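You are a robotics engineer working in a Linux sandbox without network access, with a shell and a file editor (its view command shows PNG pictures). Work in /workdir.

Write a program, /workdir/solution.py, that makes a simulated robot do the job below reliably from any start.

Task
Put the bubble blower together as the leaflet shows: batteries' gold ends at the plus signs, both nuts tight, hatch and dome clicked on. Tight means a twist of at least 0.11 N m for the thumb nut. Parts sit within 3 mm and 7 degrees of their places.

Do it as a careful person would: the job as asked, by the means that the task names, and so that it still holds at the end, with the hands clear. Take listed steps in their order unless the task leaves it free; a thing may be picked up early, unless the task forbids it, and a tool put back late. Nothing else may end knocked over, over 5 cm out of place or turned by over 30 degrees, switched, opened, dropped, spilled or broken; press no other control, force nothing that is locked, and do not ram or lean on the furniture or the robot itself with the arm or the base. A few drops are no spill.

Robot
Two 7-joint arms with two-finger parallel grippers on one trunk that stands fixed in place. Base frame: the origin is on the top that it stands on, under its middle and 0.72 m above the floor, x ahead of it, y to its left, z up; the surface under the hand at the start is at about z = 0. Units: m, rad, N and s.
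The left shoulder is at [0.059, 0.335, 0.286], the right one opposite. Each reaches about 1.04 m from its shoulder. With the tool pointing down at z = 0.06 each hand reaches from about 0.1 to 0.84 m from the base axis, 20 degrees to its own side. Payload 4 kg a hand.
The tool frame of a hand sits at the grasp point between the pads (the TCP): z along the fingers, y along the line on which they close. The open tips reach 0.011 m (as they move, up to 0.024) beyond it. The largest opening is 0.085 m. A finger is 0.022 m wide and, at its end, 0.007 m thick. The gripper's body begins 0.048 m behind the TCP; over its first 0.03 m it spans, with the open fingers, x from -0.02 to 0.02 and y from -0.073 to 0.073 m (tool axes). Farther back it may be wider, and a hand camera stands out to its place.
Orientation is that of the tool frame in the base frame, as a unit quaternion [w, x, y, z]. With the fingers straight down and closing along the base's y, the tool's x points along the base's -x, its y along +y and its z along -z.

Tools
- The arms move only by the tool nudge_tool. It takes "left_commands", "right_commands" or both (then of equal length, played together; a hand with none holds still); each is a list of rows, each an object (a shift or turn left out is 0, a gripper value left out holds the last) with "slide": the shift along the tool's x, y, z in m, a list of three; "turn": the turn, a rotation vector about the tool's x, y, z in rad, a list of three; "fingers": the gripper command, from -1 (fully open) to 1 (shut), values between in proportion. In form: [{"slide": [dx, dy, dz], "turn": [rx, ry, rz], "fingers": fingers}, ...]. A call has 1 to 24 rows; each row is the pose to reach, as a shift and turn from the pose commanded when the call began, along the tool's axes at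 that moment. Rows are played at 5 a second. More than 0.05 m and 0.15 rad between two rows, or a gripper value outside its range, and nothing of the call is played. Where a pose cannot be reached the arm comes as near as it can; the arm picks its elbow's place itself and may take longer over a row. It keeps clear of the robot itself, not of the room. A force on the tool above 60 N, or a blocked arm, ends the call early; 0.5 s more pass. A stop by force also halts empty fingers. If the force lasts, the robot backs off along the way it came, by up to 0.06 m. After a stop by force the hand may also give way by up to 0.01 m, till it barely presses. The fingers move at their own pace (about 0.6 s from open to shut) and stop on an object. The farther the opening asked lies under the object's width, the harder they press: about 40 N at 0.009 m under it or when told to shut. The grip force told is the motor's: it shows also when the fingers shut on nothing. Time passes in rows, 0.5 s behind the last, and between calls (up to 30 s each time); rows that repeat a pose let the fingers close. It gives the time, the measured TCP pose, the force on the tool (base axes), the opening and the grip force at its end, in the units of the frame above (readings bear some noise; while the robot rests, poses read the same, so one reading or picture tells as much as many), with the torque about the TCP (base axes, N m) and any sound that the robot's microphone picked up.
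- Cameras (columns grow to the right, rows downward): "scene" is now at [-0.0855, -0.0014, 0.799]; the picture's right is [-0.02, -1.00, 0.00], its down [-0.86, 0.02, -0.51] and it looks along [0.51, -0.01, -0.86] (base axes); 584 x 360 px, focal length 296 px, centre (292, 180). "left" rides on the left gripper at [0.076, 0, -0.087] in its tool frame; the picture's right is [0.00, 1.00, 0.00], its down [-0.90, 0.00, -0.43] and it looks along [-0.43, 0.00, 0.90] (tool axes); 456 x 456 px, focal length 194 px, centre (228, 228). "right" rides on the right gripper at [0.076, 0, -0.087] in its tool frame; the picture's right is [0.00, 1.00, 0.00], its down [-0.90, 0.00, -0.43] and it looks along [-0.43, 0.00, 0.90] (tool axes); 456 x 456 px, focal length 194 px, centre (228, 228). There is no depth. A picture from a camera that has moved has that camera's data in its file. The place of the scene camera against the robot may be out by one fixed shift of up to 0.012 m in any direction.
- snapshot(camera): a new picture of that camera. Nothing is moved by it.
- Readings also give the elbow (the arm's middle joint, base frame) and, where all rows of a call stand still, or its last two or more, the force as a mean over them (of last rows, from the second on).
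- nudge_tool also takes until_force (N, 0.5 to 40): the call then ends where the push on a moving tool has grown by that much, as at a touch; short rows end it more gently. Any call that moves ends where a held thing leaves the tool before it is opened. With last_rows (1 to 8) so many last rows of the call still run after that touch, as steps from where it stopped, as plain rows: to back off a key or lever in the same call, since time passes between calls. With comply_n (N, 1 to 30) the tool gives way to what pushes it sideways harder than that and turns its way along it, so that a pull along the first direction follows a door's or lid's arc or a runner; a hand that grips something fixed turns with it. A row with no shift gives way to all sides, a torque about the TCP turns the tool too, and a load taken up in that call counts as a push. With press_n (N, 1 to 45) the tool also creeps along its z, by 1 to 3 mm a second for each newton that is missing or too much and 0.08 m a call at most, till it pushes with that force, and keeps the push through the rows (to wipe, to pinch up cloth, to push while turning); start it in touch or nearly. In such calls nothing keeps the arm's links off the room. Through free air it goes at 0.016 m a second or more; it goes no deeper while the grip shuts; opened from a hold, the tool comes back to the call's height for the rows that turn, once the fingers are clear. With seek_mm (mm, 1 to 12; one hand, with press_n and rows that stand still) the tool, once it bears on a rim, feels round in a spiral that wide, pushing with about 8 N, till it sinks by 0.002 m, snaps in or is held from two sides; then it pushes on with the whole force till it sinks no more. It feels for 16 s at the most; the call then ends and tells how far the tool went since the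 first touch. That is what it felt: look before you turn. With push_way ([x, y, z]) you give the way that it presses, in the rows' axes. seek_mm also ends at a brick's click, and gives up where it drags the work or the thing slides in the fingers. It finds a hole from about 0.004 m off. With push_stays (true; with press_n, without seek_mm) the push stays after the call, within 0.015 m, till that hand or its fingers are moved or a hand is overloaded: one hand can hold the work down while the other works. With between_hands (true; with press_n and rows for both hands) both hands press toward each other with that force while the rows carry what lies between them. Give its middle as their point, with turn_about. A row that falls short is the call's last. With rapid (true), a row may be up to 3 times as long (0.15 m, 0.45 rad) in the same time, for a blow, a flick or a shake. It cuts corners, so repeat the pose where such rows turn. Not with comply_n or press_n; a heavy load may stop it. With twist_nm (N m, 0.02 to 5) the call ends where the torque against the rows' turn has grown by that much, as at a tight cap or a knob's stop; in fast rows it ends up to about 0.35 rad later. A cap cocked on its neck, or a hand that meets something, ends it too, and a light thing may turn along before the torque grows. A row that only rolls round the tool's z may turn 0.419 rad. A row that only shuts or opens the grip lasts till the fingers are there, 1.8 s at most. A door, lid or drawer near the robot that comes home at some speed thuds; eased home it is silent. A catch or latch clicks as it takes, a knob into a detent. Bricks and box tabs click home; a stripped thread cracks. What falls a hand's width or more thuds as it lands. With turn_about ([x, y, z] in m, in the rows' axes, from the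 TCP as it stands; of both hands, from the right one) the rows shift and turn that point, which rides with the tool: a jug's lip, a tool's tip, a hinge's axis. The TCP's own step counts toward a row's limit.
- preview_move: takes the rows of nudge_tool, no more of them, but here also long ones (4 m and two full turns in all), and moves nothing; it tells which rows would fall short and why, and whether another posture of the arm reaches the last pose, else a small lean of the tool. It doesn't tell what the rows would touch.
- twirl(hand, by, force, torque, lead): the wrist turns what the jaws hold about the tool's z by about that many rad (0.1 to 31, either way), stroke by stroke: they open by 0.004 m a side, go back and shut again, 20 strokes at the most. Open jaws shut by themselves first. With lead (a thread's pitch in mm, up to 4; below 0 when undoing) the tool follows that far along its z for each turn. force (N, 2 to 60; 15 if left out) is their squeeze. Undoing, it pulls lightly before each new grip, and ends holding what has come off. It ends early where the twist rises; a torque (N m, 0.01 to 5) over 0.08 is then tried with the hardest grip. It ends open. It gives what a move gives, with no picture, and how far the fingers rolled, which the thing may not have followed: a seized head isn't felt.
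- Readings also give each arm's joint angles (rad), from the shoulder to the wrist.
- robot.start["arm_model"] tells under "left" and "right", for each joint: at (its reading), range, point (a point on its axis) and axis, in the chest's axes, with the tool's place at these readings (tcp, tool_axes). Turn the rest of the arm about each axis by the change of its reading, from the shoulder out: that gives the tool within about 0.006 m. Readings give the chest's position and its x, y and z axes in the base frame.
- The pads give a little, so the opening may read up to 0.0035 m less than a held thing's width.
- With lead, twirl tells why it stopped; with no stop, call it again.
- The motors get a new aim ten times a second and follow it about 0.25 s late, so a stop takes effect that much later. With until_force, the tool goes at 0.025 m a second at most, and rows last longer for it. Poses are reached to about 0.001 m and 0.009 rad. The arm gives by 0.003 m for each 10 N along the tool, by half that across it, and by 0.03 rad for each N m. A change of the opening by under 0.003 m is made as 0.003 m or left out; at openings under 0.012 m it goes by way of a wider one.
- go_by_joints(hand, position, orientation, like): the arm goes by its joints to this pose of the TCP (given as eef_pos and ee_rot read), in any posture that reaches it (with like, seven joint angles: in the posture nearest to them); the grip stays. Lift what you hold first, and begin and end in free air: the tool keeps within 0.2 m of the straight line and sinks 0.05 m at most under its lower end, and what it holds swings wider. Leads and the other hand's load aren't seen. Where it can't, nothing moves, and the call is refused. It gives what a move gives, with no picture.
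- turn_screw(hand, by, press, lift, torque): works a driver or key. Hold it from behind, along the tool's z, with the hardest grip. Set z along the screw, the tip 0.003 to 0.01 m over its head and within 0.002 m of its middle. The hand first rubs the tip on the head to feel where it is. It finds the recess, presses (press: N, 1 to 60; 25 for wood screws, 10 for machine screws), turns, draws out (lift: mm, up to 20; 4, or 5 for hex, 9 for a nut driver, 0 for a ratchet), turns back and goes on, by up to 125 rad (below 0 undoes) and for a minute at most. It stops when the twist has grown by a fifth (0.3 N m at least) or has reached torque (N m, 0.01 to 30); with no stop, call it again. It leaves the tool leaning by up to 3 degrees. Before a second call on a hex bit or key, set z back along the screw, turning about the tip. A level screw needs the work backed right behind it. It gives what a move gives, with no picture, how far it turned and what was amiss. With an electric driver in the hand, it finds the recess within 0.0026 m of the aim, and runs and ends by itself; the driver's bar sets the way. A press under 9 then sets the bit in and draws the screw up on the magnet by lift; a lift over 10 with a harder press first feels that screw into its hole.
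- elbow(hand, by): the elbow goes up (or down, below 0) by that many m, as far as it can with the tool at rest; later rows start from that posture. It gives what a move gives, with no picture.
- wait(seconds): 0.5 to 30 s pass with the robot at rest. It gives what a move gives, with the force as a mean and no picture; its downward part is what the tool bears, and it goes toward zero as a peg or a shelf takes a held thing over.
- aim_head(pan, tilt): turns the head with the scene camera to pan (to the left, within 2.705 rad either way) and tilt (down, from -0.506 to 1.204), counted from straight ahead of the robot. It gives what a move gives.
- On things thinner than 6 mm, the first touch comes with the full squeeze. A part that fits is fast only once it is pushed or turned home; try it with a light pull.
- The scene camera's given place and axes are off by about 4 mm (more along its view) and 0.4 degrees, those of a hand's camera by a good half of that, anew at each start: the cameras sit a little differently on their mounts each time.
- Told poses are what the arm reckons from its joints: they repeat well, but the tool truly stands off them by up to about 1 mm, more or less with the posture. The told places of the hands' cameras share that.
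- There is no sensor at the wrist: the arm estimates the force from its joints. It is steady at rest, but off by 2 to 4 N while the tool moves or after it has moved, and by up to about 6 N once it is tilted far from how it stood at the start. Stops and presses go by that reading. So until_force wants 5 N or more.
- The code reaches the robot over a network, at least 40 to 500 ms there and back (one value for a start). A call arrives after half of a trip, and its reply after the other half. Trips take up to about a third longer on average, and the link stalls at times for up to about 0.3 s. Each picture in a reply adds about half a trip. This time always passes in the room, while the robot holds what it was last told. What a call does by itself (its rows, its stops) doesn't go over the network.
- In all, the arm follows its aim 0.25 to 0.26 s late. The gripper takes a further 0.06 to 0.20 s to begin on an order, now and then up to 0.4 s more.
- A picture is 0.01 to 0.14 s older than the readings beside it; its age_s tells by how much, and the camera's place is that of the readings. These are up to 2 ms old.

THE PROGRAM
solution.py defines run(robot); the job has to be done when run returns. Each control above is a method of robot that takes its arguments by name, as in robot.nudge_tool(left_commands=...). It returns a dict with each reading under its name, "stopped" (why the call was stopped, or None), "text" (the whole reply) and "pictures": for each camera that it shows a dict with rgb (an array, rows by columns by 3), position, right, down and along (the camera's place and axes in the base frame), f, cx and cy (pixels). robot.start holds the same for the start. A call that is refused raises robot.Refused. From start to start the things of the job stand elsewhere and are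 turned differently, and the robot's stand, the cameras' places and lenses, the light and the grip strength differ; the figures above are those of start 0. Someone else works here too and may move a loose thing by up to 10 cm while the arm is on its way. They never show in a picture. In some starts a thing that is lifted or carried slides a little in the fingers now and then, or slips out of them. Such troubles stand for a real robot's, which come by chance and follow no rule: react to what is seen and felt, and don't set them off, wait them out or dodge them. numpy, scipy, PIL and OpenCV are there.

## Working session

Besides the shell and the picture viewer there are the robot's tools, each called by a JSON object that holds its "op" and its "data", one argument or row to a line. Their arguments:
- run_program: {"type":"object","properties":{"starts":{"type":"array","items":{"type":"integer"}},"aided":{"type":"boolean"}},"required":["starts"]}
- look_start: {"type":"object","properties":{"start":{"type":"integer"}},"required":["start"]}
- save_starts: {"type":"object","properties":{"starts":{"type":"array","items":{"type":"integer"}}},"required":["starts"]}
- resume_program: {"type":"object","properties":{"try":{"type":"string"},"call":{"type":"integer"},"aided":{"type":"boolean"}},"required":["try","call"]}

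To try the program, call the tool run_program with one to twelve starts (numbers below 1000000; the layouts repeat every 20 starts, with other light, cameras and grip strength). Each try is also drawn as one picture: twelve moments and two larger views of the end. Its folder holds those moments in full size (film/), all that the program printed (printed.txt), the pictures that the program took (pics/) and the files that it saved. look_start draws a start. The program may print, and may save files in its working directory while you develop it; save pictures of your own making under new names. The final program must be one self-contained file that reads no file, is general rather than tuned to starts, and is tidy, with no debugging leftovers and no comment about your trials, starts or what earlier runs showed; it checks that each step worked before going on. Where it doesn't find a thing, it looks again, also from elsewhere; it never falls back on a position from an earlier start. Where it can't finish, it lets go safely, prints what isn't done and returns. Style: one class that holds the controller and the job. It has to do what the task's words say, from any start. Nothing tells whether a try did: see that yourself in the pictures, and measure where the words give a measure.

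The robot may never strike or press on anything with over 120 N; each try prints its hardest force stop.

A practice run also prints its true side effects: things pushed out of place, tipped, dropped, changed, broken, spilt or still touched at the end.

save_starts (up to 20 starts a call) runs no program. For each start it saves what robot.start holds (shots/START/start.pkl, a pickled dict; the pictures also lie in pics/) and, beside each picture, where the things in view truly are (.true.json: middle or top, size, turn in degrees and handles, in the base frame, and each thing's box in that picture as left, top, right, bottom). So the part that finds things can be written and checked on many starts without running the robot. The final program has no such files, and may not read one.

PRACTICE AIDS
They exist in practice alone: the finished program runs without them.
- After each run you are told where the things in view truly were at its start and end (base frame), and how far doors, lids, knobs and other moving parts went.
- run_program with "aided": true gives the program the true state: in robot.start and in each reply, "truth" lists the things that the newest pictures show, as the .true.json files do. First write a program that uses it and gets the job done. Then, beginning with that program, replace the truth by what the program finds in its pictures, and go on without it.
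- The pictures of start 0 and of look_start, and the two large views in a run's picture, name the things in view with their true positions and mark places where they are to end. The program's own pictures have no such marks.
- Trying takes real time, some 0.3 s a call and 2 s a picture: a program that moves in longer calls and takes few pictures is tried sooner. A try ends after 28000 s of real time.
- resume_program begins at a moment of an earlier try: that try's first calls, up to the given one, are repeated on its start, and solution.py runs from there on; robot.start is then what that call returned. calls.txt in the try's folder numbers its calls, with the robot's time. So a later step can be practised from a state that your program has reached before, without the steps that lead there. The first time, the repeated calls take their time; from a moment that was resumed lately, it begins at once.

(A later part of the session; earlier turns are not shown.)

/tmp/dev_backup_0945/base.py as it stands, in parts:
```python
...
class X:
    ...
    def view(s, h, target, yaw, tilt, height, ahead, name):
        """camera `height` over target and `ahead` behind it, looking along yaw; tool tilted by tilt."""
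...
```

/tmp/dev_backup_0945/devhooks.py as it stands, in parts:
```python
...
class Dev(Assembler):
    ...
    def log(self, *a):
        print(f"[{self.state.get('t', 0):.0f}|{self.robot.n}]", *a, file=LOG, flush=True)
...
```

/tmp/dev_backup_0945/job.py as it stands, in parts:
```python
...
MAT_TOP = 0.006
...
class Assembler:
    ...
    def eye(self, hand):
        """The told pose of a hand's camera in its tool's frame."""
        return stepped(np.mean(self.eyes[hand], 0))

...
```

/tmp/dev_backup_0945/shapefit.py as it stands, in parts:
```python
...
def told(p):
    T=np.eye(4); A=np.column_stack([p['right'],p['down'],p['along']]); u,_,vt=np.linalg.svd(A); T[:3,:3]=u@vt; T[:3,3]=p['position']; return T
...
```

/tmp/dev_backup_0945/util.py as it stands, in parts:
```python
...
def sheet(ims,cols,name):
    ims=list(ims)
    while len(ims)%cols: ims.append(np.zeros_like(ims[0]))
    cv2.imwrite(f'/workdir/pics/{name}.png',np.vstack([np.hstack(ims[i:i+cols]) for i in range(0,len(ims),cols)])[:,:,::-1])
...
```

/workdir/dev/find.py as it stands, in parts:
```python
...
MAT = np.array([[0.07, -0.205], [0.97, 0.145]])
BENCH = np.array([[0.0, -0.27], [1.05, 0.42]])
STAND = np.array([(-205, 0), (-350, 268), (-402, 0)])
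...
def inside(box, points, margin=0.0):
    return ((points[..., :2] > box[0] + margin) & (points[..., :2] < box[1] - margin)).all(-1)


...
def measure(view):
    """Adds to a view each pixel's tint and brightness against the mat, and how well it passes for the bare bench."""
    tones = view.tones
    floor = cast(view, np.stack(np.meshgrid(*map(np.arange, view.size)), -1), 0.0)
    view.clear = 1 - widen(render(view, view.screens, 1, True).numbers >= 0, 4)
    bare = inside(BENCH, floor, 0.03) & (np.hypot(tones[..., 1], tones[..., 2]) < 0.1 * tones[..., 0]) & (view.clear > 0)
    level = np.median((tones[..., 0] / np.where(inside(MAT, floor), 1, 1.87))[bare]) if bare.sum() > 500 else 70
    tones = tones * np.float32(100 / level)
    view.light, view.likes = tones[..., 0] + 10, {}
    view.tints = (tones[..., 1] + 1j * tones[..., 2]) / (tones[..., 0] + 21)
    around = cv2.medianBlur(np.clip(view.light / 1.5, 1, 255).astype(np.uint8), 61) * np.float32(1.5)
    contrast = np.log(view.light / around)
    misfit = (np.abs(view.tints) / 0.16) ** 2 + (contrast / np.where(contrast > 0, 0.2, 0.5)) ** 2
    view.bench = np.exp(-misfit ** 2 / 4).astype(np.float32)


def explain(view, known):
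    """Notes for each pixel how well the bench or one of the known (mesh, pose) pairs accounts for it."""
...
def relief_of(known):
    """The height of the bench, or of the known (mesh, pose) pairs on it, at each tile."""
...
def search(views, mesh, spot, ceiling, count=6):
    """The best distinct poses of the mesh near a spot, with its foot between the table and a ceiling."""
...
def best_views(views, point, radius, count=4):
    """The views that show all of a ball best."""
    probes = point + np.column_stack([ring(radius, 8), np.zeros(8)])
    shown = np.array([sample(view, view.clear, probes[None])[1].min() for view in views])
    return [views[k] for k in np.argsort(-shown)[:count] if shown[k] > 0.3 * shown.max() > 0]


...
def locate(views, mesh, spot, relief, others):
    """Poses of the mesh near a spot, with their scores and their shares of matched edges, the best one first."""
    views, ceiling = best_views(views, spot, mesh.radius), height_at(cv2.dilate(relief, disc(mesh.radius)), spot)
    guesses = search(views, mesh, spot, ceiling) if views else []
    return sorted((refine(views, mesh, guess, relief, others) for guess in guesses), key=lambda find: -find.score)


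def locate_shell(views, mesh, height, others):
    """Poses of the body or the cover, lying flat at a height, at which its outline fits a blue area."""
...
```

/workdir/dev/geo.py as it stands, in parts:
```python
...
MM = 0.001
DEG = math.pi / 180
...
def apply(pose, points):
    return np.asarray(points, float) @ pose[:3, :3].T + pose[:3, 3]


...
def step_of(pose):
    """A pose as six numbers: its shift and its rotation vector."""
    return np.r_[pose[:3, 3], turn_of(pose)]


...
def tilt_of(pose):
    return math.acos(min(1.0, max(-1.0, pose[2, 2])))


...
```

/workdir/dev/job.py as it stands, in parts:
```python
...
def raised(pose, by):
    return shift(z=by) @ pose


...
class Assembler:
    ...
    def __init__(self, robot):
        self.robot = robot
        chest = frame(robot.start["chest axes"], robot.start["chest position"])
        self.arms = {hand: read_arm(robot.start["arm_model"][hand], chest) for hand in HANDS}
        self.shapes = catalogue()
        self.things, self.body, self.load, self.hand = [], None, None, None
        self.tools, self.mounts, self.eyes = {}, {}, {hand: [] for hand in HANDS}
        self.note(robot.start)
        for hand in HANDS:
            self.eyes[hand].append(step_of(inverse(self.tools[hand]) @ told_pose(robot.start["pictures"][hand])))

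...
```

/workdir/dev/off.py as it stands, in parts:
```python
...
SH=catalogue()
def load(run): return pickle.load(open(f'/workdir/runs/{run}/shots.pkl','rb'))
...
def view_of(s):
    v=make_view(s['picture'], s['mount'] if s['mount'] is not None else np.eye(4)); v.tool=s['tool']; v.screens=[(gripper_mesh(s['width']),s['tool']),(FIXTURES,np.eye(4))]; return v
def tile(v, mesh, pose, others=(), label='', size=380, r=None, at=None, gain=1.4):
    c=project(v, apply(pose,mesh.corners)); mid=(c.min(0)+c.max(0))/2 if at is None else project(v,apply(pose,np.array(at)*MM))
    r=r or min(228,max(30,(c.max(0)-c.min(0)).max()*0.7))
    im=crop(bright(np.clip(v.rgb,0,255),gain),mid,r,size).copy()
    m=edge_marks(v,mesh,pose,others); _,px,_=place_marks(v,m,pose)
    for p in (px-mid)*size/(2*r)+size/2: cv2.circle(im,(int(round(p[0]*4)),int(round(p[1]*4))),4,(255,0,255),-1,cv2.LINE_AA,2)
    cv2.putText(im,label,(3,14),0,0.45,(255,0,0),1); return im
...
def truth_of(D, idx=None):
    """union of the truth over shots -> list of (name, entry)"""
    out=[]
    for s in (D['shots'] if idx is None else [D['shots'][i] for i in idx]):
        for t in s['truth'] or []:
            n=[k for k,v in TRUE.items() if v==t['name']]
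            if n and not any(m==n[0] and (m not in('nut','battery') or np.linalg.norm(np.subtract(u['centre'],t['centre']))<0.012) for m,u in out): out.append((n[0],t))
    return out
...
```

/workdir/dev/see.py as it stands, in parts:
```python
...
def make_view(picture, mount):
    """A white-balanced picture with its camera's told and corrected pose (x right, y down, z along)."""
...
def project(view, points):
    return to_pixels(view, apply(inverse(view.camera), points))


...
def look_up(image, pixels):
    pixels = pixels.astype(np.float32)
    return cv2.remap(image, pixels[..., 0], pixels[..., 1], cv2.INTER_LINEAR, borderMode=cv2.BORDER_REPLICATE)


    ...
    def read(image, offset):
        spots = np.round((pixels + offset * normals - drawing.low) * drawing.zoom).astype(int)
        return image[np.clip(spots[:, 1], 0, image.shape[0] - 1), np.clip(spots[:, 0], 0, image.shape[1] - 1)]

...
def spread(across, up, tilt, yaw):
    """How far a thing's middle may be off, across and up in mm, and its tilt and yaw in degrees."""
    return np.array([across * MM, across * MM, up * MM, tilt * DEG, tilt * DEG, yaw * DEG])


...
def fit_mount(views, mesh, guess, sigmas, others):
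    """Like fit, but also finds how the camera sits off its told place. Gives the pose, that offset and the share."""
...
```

View /workdir/pics/ev.png

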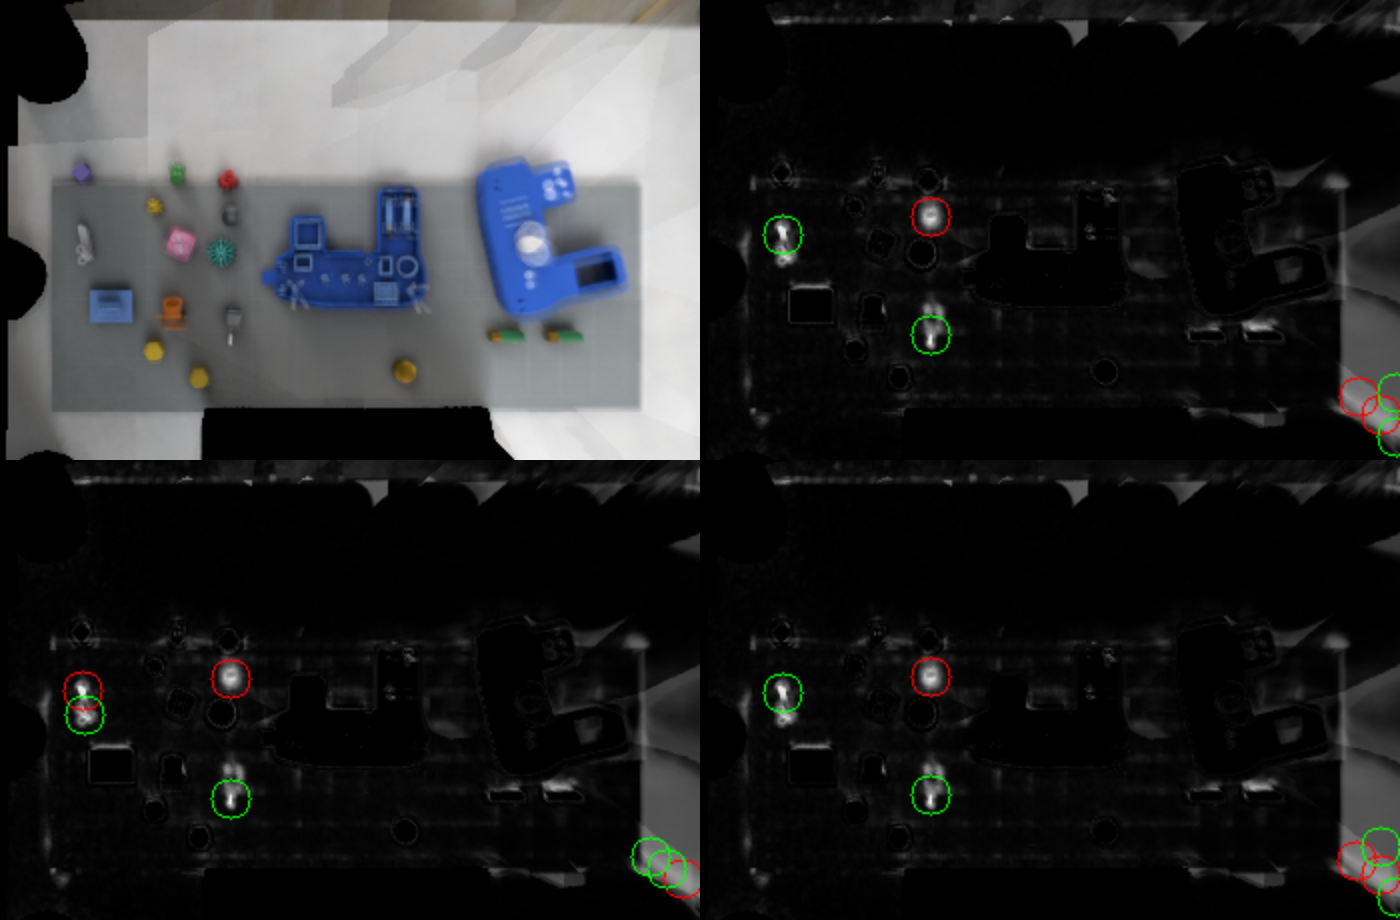

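```bash
cd /workdir && python - <<'E'
s=open('dev/find.py').read()
s=s.replace("""    misfit = (np.abs(view.tints) / 0.16) ** 2 + (contrast / np.where(contrast > 0, 0.2, 0.5)) ** 2
""","""    contrast[(contrast > 0) & ~inside(MAT, floor, 4 * MM)] = 0
    misfit = (np.abs(view.tints) / 0.16) ** 2 + (contrast / np.where(contrast > 0, 0.2, 0.5)) ** 2
""")
s=s.replace("BENCH = np.array([[0.0, -0.27], [1.05, 0.42]])","BENCH = np.array([[0.0, -0.27], [1.02, 0.39]])")
open('dev/find.py','w').write(s)
E
(python /tmp/f1.py 023_start107 023_start100 023_start101 023_start104 023_start109 > /tmp/a.txt 2>&1 &  OMP_NUM_THREADS=1 python /tmp/f1.py 023_start111 023_start112 023_start114 023_start118 023_start119 > /tmp/b.txt 2>&1; wait); cat /tmp/a.txt /tmp/b.txt
```

```text
dome       sc  183.7 sh 0.67 at [ 607. -140.   12.] tilt 0 | - 0 [(130, 180)]
023_start107 18 time 44
hatch      sc  778.7 sh 0.78 at [171. -66.  18.] tilt 0 | - 0 [(705, 179), (692, 180)]
nozzle     sc  370.1 sh 0.78 at [  88. -102.   19.] tilt 1 | nozzle d 4 dz -1 dyaw -1 tilt 0 0 [(263, 82), (254, 75)]
dome       sc  226.3 sh 0.68 at [ 589. -164.   12.] tilt 0 | - 0 [(156, 180), (110, 180)]
   spare hatch      sc  169.0 sh 0.26 at [182. -37.  38.] tilt 90 | -
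   spare motor      sc   40.5 sh 0.54 at [ 484. -143.   13.] tilt 0 | motor d 29 dz -1 dyaw 176 tilt 0
023_start100 18 time 31
dome       sc  158.0 sh 0.69 at [ 560. -152.   14.] tilt 0 | - 0 [(140, 180), (140, 180)]
   spare hatch      sc   79.6 sh 0.26 at [209. -17.  38.] tilt 89 | hatch d 30 dz 22 dyaw -21 tilt 0
trigger    sc   79.0 sh 0.76 at [112. 207.  13.] tilt 0 | trigger d 2 dz -0 dyaw 0 tilt 0 4 [(-12, 159), (-13, 149)]
   spare motor      sc   43.5 sh 0.52 at [ 292. -165.   14.] tilt 0 | motor d 26 dz 0 dyaw -179 tilt 0
   spare trigger    sc  -29.6 sh 0.47 at [ 293. -164.   18.] tilt 0 | motor d 25 dz 4 dyaw -77 tilt 0
   spare speaker    sc  -32.4 sh 0.62 at [850. 167.  40.] tilt 140 | -
023_start101 18 time 30
body       sc 4171.6 sh 0.77 at [564.  95.  33.] tilt 0 | body d 4 dz 4 dyaw 0 tilt 0
cover      sc 4240.2 sh 0.79 at [836.  68.  30.] tilt 0 | cover d 4 dz 4 dyaw -0 tilt 0
hatch      sc  907.2 sh 0.79 at [114. -22.  19.] tilt 0 | - 0 [(859, 179), (859, 179)]
fan        sc  331.7 sh 0.77 at [384.  79.  17.] tilt 0 | fan d 4 dz 2 dyaw -0 tilt 0 0 [(177, 180), (165, 180)]
large gear sc  253.6 sh 0.77 at [235. 184.  12.] tilt 0 | large gear d 4 dz 3 dyaw -0 tilt 0 0 [(188, 180), (106, 135)]
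nozzle     sc  250.6 sh 0.79 at [340. -17.  23.] tilt 1 | nozzle d 4 dz 3 dyaw -0 tilt 0 0 [(195, 90), (189, 90)]
switch     sc  206.0 sh 0.79 at [ 87. 138.  21.] tilt 0 | switch d 4 dz 2 dyaw -2 tilt 0 0 [(192, 180), (184, 90)]
dome       sc  188.5 sh 0.66 at [ 621. -145.   15.] tilt 0 | - 0 [(170, 180), (169, 180)]
pump       sc  157.1 sh 0.72 at [172. 167.  10.] tilt 90 | pump d 4 dz 2 dyaw 0 tilt 90 0 [(134, 90), (120, 180)]
   spare hatch      sc  146.8 sh 0.26 at [136.  -4.  30.] tilt 90 | -
small gear sc  115.6 sh 0.73 at [343. 202.  11.] tilt 0 | small gear d 4 dz 2 dyaw -1 tilt 0 3 [(64, 115), (50, 115)]
   spare hatch      sc   73.5 sh 0.27 at [144. -27.  39.] tilt 89 | -
speaker    sc  145.6 sh 0.78 at [278.  81.  21.] tilt 0 | speaker d 4 dz 4 dyaw 0 tilt 0 1 [(68, 180), (57, 180)]
   spare trigger    sc   32.6 sh 0.48 at [107.  80.  20.] tilt 0 | -
023_start104 18 time 31
hatch      sc  937.8 sh 0.78 at [116. -76.  15.] tilt 0 | - 0 [(799, 179), (778, 179)]
   spare hatch      sc  252.4 sh 0.32 at [132. -44.  38.] tilt 90 | -
dome       sc  182.8 sh 0.64 at [ 596. -120.   12.] tilt 0 | - 0 [(125, 180)]
   spare hatch      sc   72.1 sh 0.26 at [149. -62.  38.] tilt 90 | -
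023_start109 18 time 31
hatch      sc  725.1 sh 0.78 at [119. -99.  17.] tilt 1 | - 0 [(706, 179), (386, 146)]
   spare hatch      sc  230.1 sh 0.26 at [148. -91.  30.] tilt 90 | -
nut        sc  213.4 sh 0.78 at [ 328. -143.   15.] tilt 0 | nut d 1 dz 1 dyaw -7 tilt 0 0 [(200, 180), (158, 90)]
nut        sc  181.4 sh 0.67 at [ 193. -116.   16.] tilt 0 | nut d 0 dz 2 dyaw 12 tilt 0 1 [(171, 0), (171, 0)]
dome       sc  147.2 sh 0.60 at [ 665. -154.   14.] tilt 0 | - 0 [(122, 180), (120, 180)]
   spare hatch      sc   58.2 sh 0.22 at [ 141. -112.   30.] tilt 89 | -
023_start111 18 time 34
hatch      sc  940.6 sh 0.72 at [101. -57.  14.] tilt 0 | - 0 [(812, 178), (555, 179)]
nut        sc  177.6 sh 0.76 at [ 304. -156.   13.] tilt 0 | nut d 0 dz -1 dyaw -6 tilt 0 0 [(117, 90)]
dome       sc  143.3 sh 0.57 at [ 605. -100.   10.] tilt 0 | - 0 [(75, 180)]
   spare hatch      sc   91.7 sh 0.20 at [109. -26.  22.] tilt 151 | -
023_start112 18 time 24
hatch      sc  822.4 sh 0.79 at [144. -41.  15.] tilt 0 | - 0 [(731, 179), (622, 178)]
switch     sc  173.0 sh 0.75 at [119. 140.  18.] tilt 0 | switch d 2 dz -1 dyaw 7 tilt 0 0 [(159, 180), (152, 90)]
dome       sc  148.3 sh 0.61 at [ 661. -152.   12.] tilt 0 | - 0 [(74, 180), (74, 180)]
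   spare hatch      sc  115.0 sh 0.22 at [161. -18.  29.] tilt 90 | -
023_start114 18 time 30
nut        sc  197.5 sh 0.73 at [329. -92.  14.] tilt 0 | nut d 2 dz -0 dyaw -7 tilt 0 0 [(106, 90)]
   spare hatch      sc  185.7 sh 0.23 at [160. -56.  37.] tilt 90 | hatch d 26 dz 21 dyaw -46 tilt 0
   spare hatch      sc  130.1 sh 0.29 at [147. -44.  30.] tilt 90 | hatch d 30 dz 14 dyaw 60 tilt 0
pump       sc   82.1 sh 0.70 at [207. 155.  13.] tilt 179 | pump d 4 dz -3 dyaw -32 tilt 16 0 [(81, 14), (67, 90)]
motor      sc  134.9 sh 0.67 at [ 321. -151.   15.] tilt 90 | motor d 1 dz 1 dyaw -2 tilt 0 1 [(91, 0), (81, 0)]
   spare trigger    sc   90.1 sh 0.50 at [108.  92.  13.] tilt 158 | trigger d 25 dz -6 dyaw -37 tilt 0
023_start118 18 time 32
body       sc 5058.1 sh 0.72 at [523.  71.  30.] tilt 1 | body d 6 dz 1 dyaw -0 tilt 0
cover      sc 4619.7 sh 0.77 at [830.  98.  28.] tilt 0 | cover d 5 dz 2 dyaw -0 tilt 0
hatch      sc  891.2 sh 0.76 at [126. -68.  17.] tilt 1 | - 0 [(676, 179), (496, 180)]
fan        sc  388.2 sh 0.70 at [325.  72.  14.] tilt 0 | fan d 5 dz -1 dyaw 1 tilt 0 0 [(165, 180), (144, 180)]
nozzle     sc  346.2 sh 0.76 at [263. -13.  19.] tilt 0 | nozzle d 4 dz -1 dyaw 0 tilt 0 0 [(243, 89), (234, 90)]
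tank       sc  221.0 sh 0.76 at [187. 204.  13.] tilt 0 | tank d 5 dz -1 dyaw -1 tilt 0 0 [(194, 1), (165, 180)]
dome       sc  193.0 sh 0.68 at [ 591. -110.   13.] tilt 0 | - 0 [(148, 180)]
nut        sc  184.1 sh 0.77 at [ 265. -172.   13.] tilt 0 | nut d 5 dz -1 dyaw 6 tilt 0 1 [(166, 0), (166, 180)]
large gear sc  180.5 sh 0.73 at [195.   7.  14.] tilt 0 | large gear d 5 dz -1 dyaw -0 tilt 0 0 [(71, 135), (64, 134)]
nut        sc  170.1 sh 0.77 at [ 307. -115.   13.] tilt 0 | nut d 4 dz -1 dyaw 4 tilt 0 0 [(101, 90)]
switch     sc  164.4 sh 0.76 at [115.  30.  17.] tilt 0 | switch d 5 dz -2 dyaw 2 tilt 0 0 [(154, 180), (148, 90)]
battery    sc  144.0 sh 0.76 at [760. -86.  13.] tilt 0 | battery d 5 dz 0 dyaw -0 tilt 9 0 [(56, 0), (48, 0)]
battery    sc  129.5 sh 0.75 at [845. -87.  14.] tilt 0 | battery d 5 dz 1 dyaw -0 tilt 9 1 [(46, 0), (32, 0)]
small gear sc  121.3 sh 0.73 at [190.  97.  14.] tilt 0 | small gear d 5 dz -1 dyaw 2 tilt 0 3 [(53, 115), (48, 115)]
pump       sc  120.1 sh 0.78 at [346. 204.  12.] tilt 0 | pump d 5 dz -2 dyaw -3 tilt 0 0 [(80, 90), (74, 90)]
   spare hatch      sc   89.5 sh 0.24 at [157. -65.  38.] tilt 90 | -
trigger    sc  206.0 sh 0.80 at [113. 108.  18.] tilt 0 | trigger d 5 dz -1 dyaw -1 tilt 0 0 [(133, 0), (131, 160)]
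speaker    sc  152.6 sh 0.77 at [261. 193.   9.] tilt 0 | speaker d 5 dz -2 dyaw 0 tilt 0 1 [(74, 180), (46, 91)]
motor      sc  132.2 sh 0.75 at [367. -41.  14.] tilt 0 | motor d 5 dz -0 dyaw -0 tilt 0 2 [(105, 90), (104, 90)]
   spare trigger    sc   40.7 sh 0.39 at [107. 126.  11.] tilt 90 | trigger d 18 dz -8 dyaw -172 tilt 0
023_start119 18 time 31
```

```bash
cd /workdir && cat > /tmp/f3.py <<'E'
exec(open('/workdir/dev/off.py').read())
run=sys.argv[1]
D=load(run); TT=truth_of(D)
views=[view_of(s) for s in D['shots'][1:]]
for v in views: explain(v,[])
body=max(locate_shell(views,SH['body'],MAT_TOP,[]),key=lambda f:f.share)
near=best_views(views,apply(body.pose,body.mesh.middle),0.04,5)
pose,mount,share=fit_mount(near,body.mesh,raised(body.pose,MAT_TOP-body.pose[2,3]),spread(4,0.3,0.1,2),[])
print(len(near),step_of(mount).round(4),share)
for v in views: v.camera=v.told@mount
relief=relief_of([])
tiles=[]
for name in sys.argv[2:]:
    t=[t for n,t in TT if n==name][0]; print(t)
    p=np.array(t['centre'])
    F=locate(views,SH[name],p,relief,[])
    for f in F: print(round(f.score),round(f.share,2),round(tilt_of(f.pose)/DEG),apply(f.pose,f.mesh.middle).round(4))
    for f in F[:2]:
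        tiles+=[tile(v,f.mesh,f.pose,label=f'{f.score:.0f}',size=300) for v in (best_views(views,p,0.02)*4)[:4]]
sheet(tiles,4,'s.png')
E
cat dev/util.py | grep -A8 "def sheet"; python /tmp/f3.py 023_start118 motor pump
```

```text
def sheet(ims,cols,name):
    ims=list(ims)
    while len(ims)%cols: ims.append(np.zeros_like(ims[0]))
    cv2.imwrite(f'/workdir/pics/{name}.png',np.vstack([np.hstack(ims[i:i+cols]) for i in range(0,len(ims),cols)])[:,:,::-1])
def Rzz(a):
    c,s=np.cos(a),np.sin(a); return np.array([[c,-s,0],[s,c,0],[0,0,1.]])
def ortho(p, R, t, z, box, k, img=None):
    """box=(x0,x1,y0,y1) mm in object frame, k px/mm, z mm. Returns image, valid"""
    x0,x1,y0,y1=box
3 [-0.      0.0002  0.0023 -0.0012  0.0003 -0.0044] 0.7469582788287986
{'name': 'toy motor', 'centre': [0.322, -0.15, 0.014], 'size': [0.055, 0.02, 0.016], 'yaw': -169.0, 'tilt': 0, 'foot_top_z': [0.006, 0.022]}
144 0.7 0 [ 0.3228 -0.1511  0.0134]
135 0.66 0 [ 0.3229 -0.1516  0.0133]
125 0.64 90 [ 0.3233 -0.1509  0.0155]
105 0.6 0 [ 0.3223 -0.1493  0.0136]
101 0.59 0 [ 0.3224 -0.1498  0.0134]
95 0.55 90 [ 0.3231 -0.1505  0.0155]
{'name': 'soap pump', 'centre': [0.206, 0.159, 0.016], 'size': [0.02, 0.016, 0.027], 'yaw': -58.0, 'tilt': 16, 'foot_top_z': [0.0, 0.033]}
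97 0.76 14 [0.2066 0.1575 0.0141]
75 0.63 90 [0.2058 0.1593 0.0109]
73 0.6 90 [0.206  0.1586 0.0103]
70 0.64 179 [0.2079 0.1546 0.0118]
69 0.62 90 [0.2079 0.1552 0.0107]
41 0.65 154 [0.2057 0.158  0.0112]
```

```bash
cd /workdir && grep -h -B1 " width " runs/0{09,10,11,12,13,14,15}_*/log.txt | grep -v "^--" | paste - - | awk '{print $3, "share", $(NF>0?12:1)}' >/dev/null; python - <<'E'
import re,glob,collections
W=collections.defaultdict(list); S=collections.defaultdict(list)
for f in sorted(glob.glob('/workdir/runs/0*/log.txt')):
    L=open(f).read().splitlines()
    for a,b in zip(L,L[1:]):
        m=re.search(r'\] width ([\d.]+) ([\d.]+) ([\d.]+)',b); n=re.search(r'held (.*?) #.*tilt [\d.]+ ([\d.]+)',a)
        if m and n: W[n[1]].append((round((float(m[1])-float(m[2]))*1000,1),float(n[2])))
        n=re.search(r'seated (.*?) #.*?tilt [\d.]+ ([\d.]+)',a)
        if n: S[n[1]].append(float(n[2]))
for k in W: print(k,W[k][:10],'seated',S[k][:10])
E
grep -h -E "click|SOUND" runs/01[4-9]*/log.txt | cut -c1-330 | head -12; grep -h -B3 -A1 "left the tool" runs/*/log.txt | cut -c1-200 | head -50
```

```text
switch [(0.1, 0.7), (-0.1, 0.67), (0.0, 0.63), (-20.0, 0.58), (-20.0, 0.43), (-20.0, 0.63), (-20.0, 0.59), (0.0, 0.74)] seated [0.72, 0.77]
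speaker [(-0.1, 0.81), (0.1, 0.8), (0.0, 0.78)] seated [0.74, 0.77]
motor [(0.1, 0.71), (0.1, 0.74), (0.1, 0.7), (0.0, 0.72)] seated [0.71, 0.69]
nozzle [(-0.0, 0.79), (-0.0, 0.78), (-0.0, 0.79), (-0.0, 0.79)] seated [0.8, 0.81]
tank [(0.1, 0.72), (0.0, 0.72)] seated [0.79, 0.79]
pump [(0.1, 0.7), (-0.2, 0.76)] seated [0.81, 0.81]
trigger [(-0.6, 0.79), (-0.1, 0.7)] seated [0.82, 0.82]
fan [(0.5, 0.73), (0.3, 0.71)] seated [0.73, 0.74]
small gear [(-0.5, 0.75), (-0.5, 0.76), (-0.4, 0.66), (-0.8, 0.7)] seated [0.75, 0.67]
large gear [(-0.8, 0.73), (-0.4, 0.68)] seated [0.75]
battery [(-0.4, 0.81), (-0.1, 0.77), (-0.4, 0.79), (-0.1, 0.78), (-0.4, 0.76), (-0.4, 0.79), (-0.4, 0.78)] seated [0.77, 0.79, 0.79, 0.77]
cover [(3.6, 0.7), (3.6, 0.66), (3.6, 0.7), (3.6, 0.69), (3.6, 0.68), (3.6, 0.68), (-0.0, 0.8)] seated [0.82]
nut [(1.9, 0.75), (1.9, 0.76), (1.9, 0.74), (1.9, 0.77), (1.9, 0.77), (1.9, 0.73), (0.0, 0.7), (-0.3, 0.75), (0.0, 0.72), (0.0, 0.72)] seated [0.8, 0.75, 0.62]
dome [(0.9, 0.64)] seated [0.67]
hatch [(0.5, 0.76)] seated []
[495|320] SOUND nudge_tool heard snap
[495|320] click {'heard': 'snap'} None [533.8  84.1  82.3] yaw -86.3 tilt 0.4 [-5.1, -3.0, 21.0]
[552|355] SOUND nudge_tool heard snap
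[552|355] click {'heard': 'snap'} None [580.1  -5.4  70. ] yaw 153.0 tilt 0.1 [-5.6, 0.5, 14.0]
[82|65]    near motor #27 [ 300.1 -158.7    4.4] yaw 29.9 tilt 0.5 0.75
[83|67]    held motor #28 [ 300.3 -158.4    4.4] yaw 29.9 tilt 0.5 0.74
[83|67] width 0.0201 0.02 34.5 in hand [1.  0.3 1. ] yaw 0.2 tilt 0.5
[91|70] stopped stopped in row 13 (left hand): the held thing left the tool; the commanded pose is now the measured one
[110|88] == motor ('left', 3.0, True, '[565.8 -36.   51.8] yaw 27.0 tilt 0.0')
--
[264|215]    near small gear #90 [171.7 193.9  -0.4] yaw -40.5 tilt 0.2 0.71
[265|217]    held small gear #91 [172.1 195.7  -0.4] yaw -40.7 tilt 0.2 0.66
[265|217] width 0.0116 0.012 34.7 in hand [0.9 0.7 0.2] yaw 0.1 tilt 0.3
[269|219] stopped stopped in row 8 (right hand): the held thing left the tool; the commanded pose is now the measured one
[286|230] elbow 0.001 False
--
[64|38]    near switch #16 [ 84.  159.8   0. ] yaw 130.9 tilt 0.1 0.77
[65|40]    held switch #17 [ 82.7 161.1   0. ] yaw 131.0 tilt 0.1 0.63
[65|40] width 0.012 0.012 39.7 in hand [ 1.   0.1 -0.1] yaw -0.4 tilt 0.2
[68|42] stopped stopped in row 4 (right hand): the held thing left the tool; the commanded pose is now the measured one
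[91|53] elbow 0.02 False
--
[402|267]    near battery #8 [839.5 -86.6   4.8] yaw -179.9 tilt 0.3 0.8
[404|269]    held battery #9 [839.4 -87.5   4.8] yaw -179.8 tilt 0.2 0.79
[404|269] width 0.0136 0.014 34.6 in hand [-1.   0.2  0.5] yaw -0.4 tilt 0.2
[408|271] stopped stopped in row 10 (right hand): the held thing left the tool; the commanded pose is now the measured one
[424|280] elbow [ 1.    0.84  1.05  1.4  -0.73  1.32 -1.5 ] True
--
[445|294]    near battery #18 [665.2 -51.    5. ] yaw -43.5 tilt 0.2 0.77
[447|296]    held battery #19 [664.1 -51.3   5. ] yaw -43.7 tilt 0.1 0.78
[447|296] width 0.0139 0.014 34.6 in hand [-1.8 -0.3 -1.3] yaw 0.3 tilt 0.3
[449|298] stopped stopped in row 1 (right hand): the held thing left the tool; the commanded pose is now the measured one
[458|303] elbow [ 0.43  1.15 -0.69  0.61  0.92  1.06  2.52] Truegrep: runs/009_*/log.txt: No such file or directory
grep: runs/010_*/log.txt: No such file or directory
grep: runs/012_*/log.txt: No such file or directory
grep: runs/013_*/log.txt: No such file or directory
```

```bash
cd /workdir && cat > /tmp/f4.py <<'E'
exec(open('/workdir/dev/off.py').read())
tiles=[]
for st in (100,101,104,107,109,111,112,114,118,119):
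    D=load(f'023_start{st}'); views=[view_of(s) for s in D['shots'][1:]]
    for v in views: explain(v,[])
    body=max(locate_shell(views,SH['body'],MAT_TOP,[]),key=lambda f:f.share)
    x,y=np.meshgrid(np.arange(-115,-48,0.25),np.arange(-10,-90,-0.25)); g=apply(body.pose,np.stack([x,y,0*x+11],-1)*MM)
    v=best_views(views,g[160,130],0.03,1)[0]
    tiles.append(np.clip(look_up(v.rgb,project(v,g))*1.5,0,255).astype(np.uint8))
sheet(tiles,5,'plus')
E
python /tmp/f4.py
```

```text
(no output)
```

View /workdir/pics/plus.png

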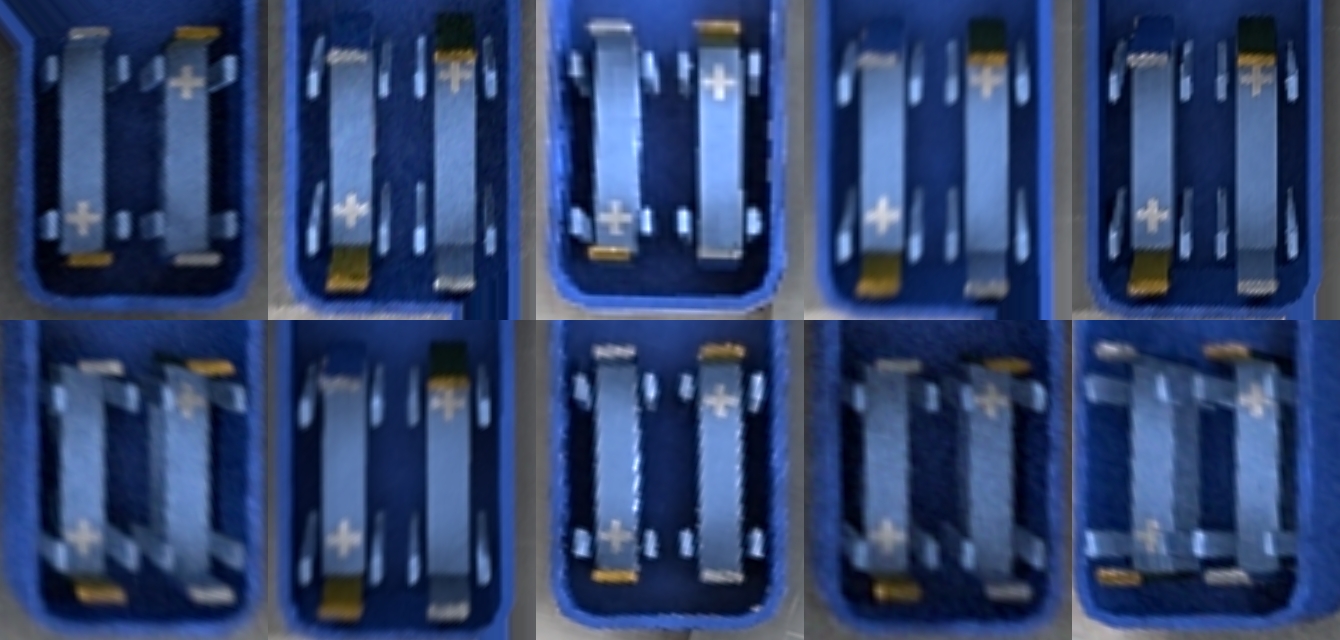

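```bash
cd /workdir && ls shots | head -30 | tr '\n' ' '; ls shots/0 shots/0/pics; python - <<'E'
import json,glob,collections,pickle,numpy as np
N=collections.defaultdict(set)
for f in glob.glob('/workdir/shots/*/pics/*.true.json')+glob.glob('/workdir/shots/*/*.true.json'):
    d=json.load(open(f)); d=d if isinstance(d,list) else d.get('things',d)
    for t in d:
        N[t['name']].add((tuple(t.get('centre',t.get('top',[]))),t.get('yaw')))
for k,v in N.items(): print(k,len(v),sorted(v)[:3])
for s in range(0,20,3):
    st=pickle.load(open(f'/workdir/shots/{s}/start.pkl','rb')); print(s,st['chest position'],st['left_eef_pos'],st['right_eef_pos'])
E
```

```text
0 1 10 11 12 13 14 15 16 17 18 19 2 3 4 5 6 7 8 9 shots/0:
pics
start.pkl

shots/0/pics:
000_left.json
000_left.png
000_left.true.json
000_right.json
000_right.png
000_right.true.json
000_scene.json
000_scene.png
000_scene.true.json
bubble blower body 11 [((0.512, 0.046, 0.029), -180.0), ((0.512, 0.046, 0.029), 180.0), ((0.517, 0.071, 0.029), -75.0)]
toy motor 20 [((0.314, -0.151, 0.014), 30.0), ((0.32, -0.06, 0.014), 47.0), ((0.322, -0.15, 0.014), -169.0)]
soap pump 20 [((0.171, 0.009, 0.02), -56.0), ((0.171, 0.163, 0.008), 35.0), ((0.188, 0.203, 0.014), -2.0)]
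toy speaker 20 [((0.171, 0.08, 0.017), 25.0), ((0.182, 0.199, 0.011), -64.0), ((0.184, 0.025, 0.017), 96.0)]
soap tank 20 [((0.171, 0.215, 0.014), 79.0), ((0.175, 0.062, 0.02), -63.0), ((0.178, 0.115, 0.02), 1.0)]
toy trigger 17 [((0.088, 0.027, 0.019), 9.0), ((0.09, 0.044, 0.019), 34.0), ((0.099, 0.101, 0.019), 130.0)]
large gear 20 [((0.186, 0.083, 0.015), -154.0), ((0.19, 0.007, 0.015), 155.0), ((0.21, 0.108, 0.015), -5.0)]
small gear 20 [((0.172, 0.192, 0.009), -41.0), ((0.175, 0.204, 0.009), 33.0), ((0.185, 0.098, 0.015), 155.0)]
bubble blower cover 19 [((0.778, 0.074, 0.026), -68.0), ((0.781, 0.09, 0.026), -165.0), ((0.792, 0.072, 0.026), -9.0)]
fan wheel 18 [((0.182, 0.199, 0.009), 96.0), ((0.204, 0.202, 0.009), 158.0), ((0.217, 0.189, 0.009), 37.0)]
bubble nozzle 18 [((0.09, -0.099, 0.02), -24.0), ((0.104, -0.1, 0.02), 153.0), ((0.189, -0.017, 0.02), 146.0)]
battery 4 [((0.755, -0.086, 0.013), -180.0), ((0.755, -0.086, 0.013), 180.0), ((0.84, -0.086, 0.013), -180.0)]
toy switch 18 [((0.081, 0.09, 0.019), 156.0), ((0.082, 0.095, 0.019), -15.0), ((0.085, 0.134, 0.019), -116.0)]
thumb nut 40 [((0.169, -0.148, 0.014), -10.0), ((0.19, -0.097, 0.014), -95.0), ((0.193, -0.116, 0.014), 63.0)]
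battery hatch 2 [((0.121, -0.068, 0.016), -112.0), ((0.132, -0.119, 0.016), -7.0)]
0 [0.0002, -0.0, 0.2858] [0.4751, 0.2638, 0.2488] [0.4484, -0.1017, 0.2664]
3 [-0.0, 0.0001, 0.2857] [0.4502, 0.3043, 0.2993] [0.4574, -0.049, 0.2644]
6 [0.0001, 0.0001, 0.2857] [0.4828, 0.2493, 0.2628] [0.4258, -0.1743, 0.3085]
9 [0.0001, 0.0002, 0.2858] [0.4555, 0.2968, 0.3186] [0.3652, -0.0894, 0.3509]
12 [0.0001, -0.0, 0.2859] [0.4052, 0.2169, 0.3306] [0.4427, -0.1247, 0.3099]
15 [-0.0, 0.0, 0.2858] [0.4623, 0.2849, 0.2622] [0.4495, -0.0962, 0.2491]
18 [0.0001, -0.0001, 0.2858] [0.4766, 0.2612, 0.3294] [0.4475, -0.1054, 0.2857]
```

```bash
cd /workdir && cat > /tmp/f5.py <<'E'
exec(open('/workdir/dev/off.py').read())
tiles=[]
for st in range(20):
    S=pickle.load(open(f'/workdir/shots/{st}/start.pkl','rb'))
    v=make_view(S['pictures']['scene'],np.eye(4))
    x,y=np.meshgrid(np.arange(0,1.1,0.003),np.arange(0.42,-0.42,-0.003)); g=np.stack([x,y,0*x+0.003],-1)
    im=np.ascontiguousarray(np.clip(look_up(v.rgb,project(v,g))*1.2,0,255).astype(np.uint8))
    p=lambda x,y:(int(x/0.003),int((0.42-y)/0.003))
    cv2.rectangle(im,p(*MAT[0]),p(*MAT[1]),(255,0,0),1); cv2.putText(im,str(st),(3,14),0,0.5,(255,0,0),1)
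    tiles.append(im)
sheet(tiles,5,'mats')
E
python /tmp/f5.py
```

```text
(no output)
```

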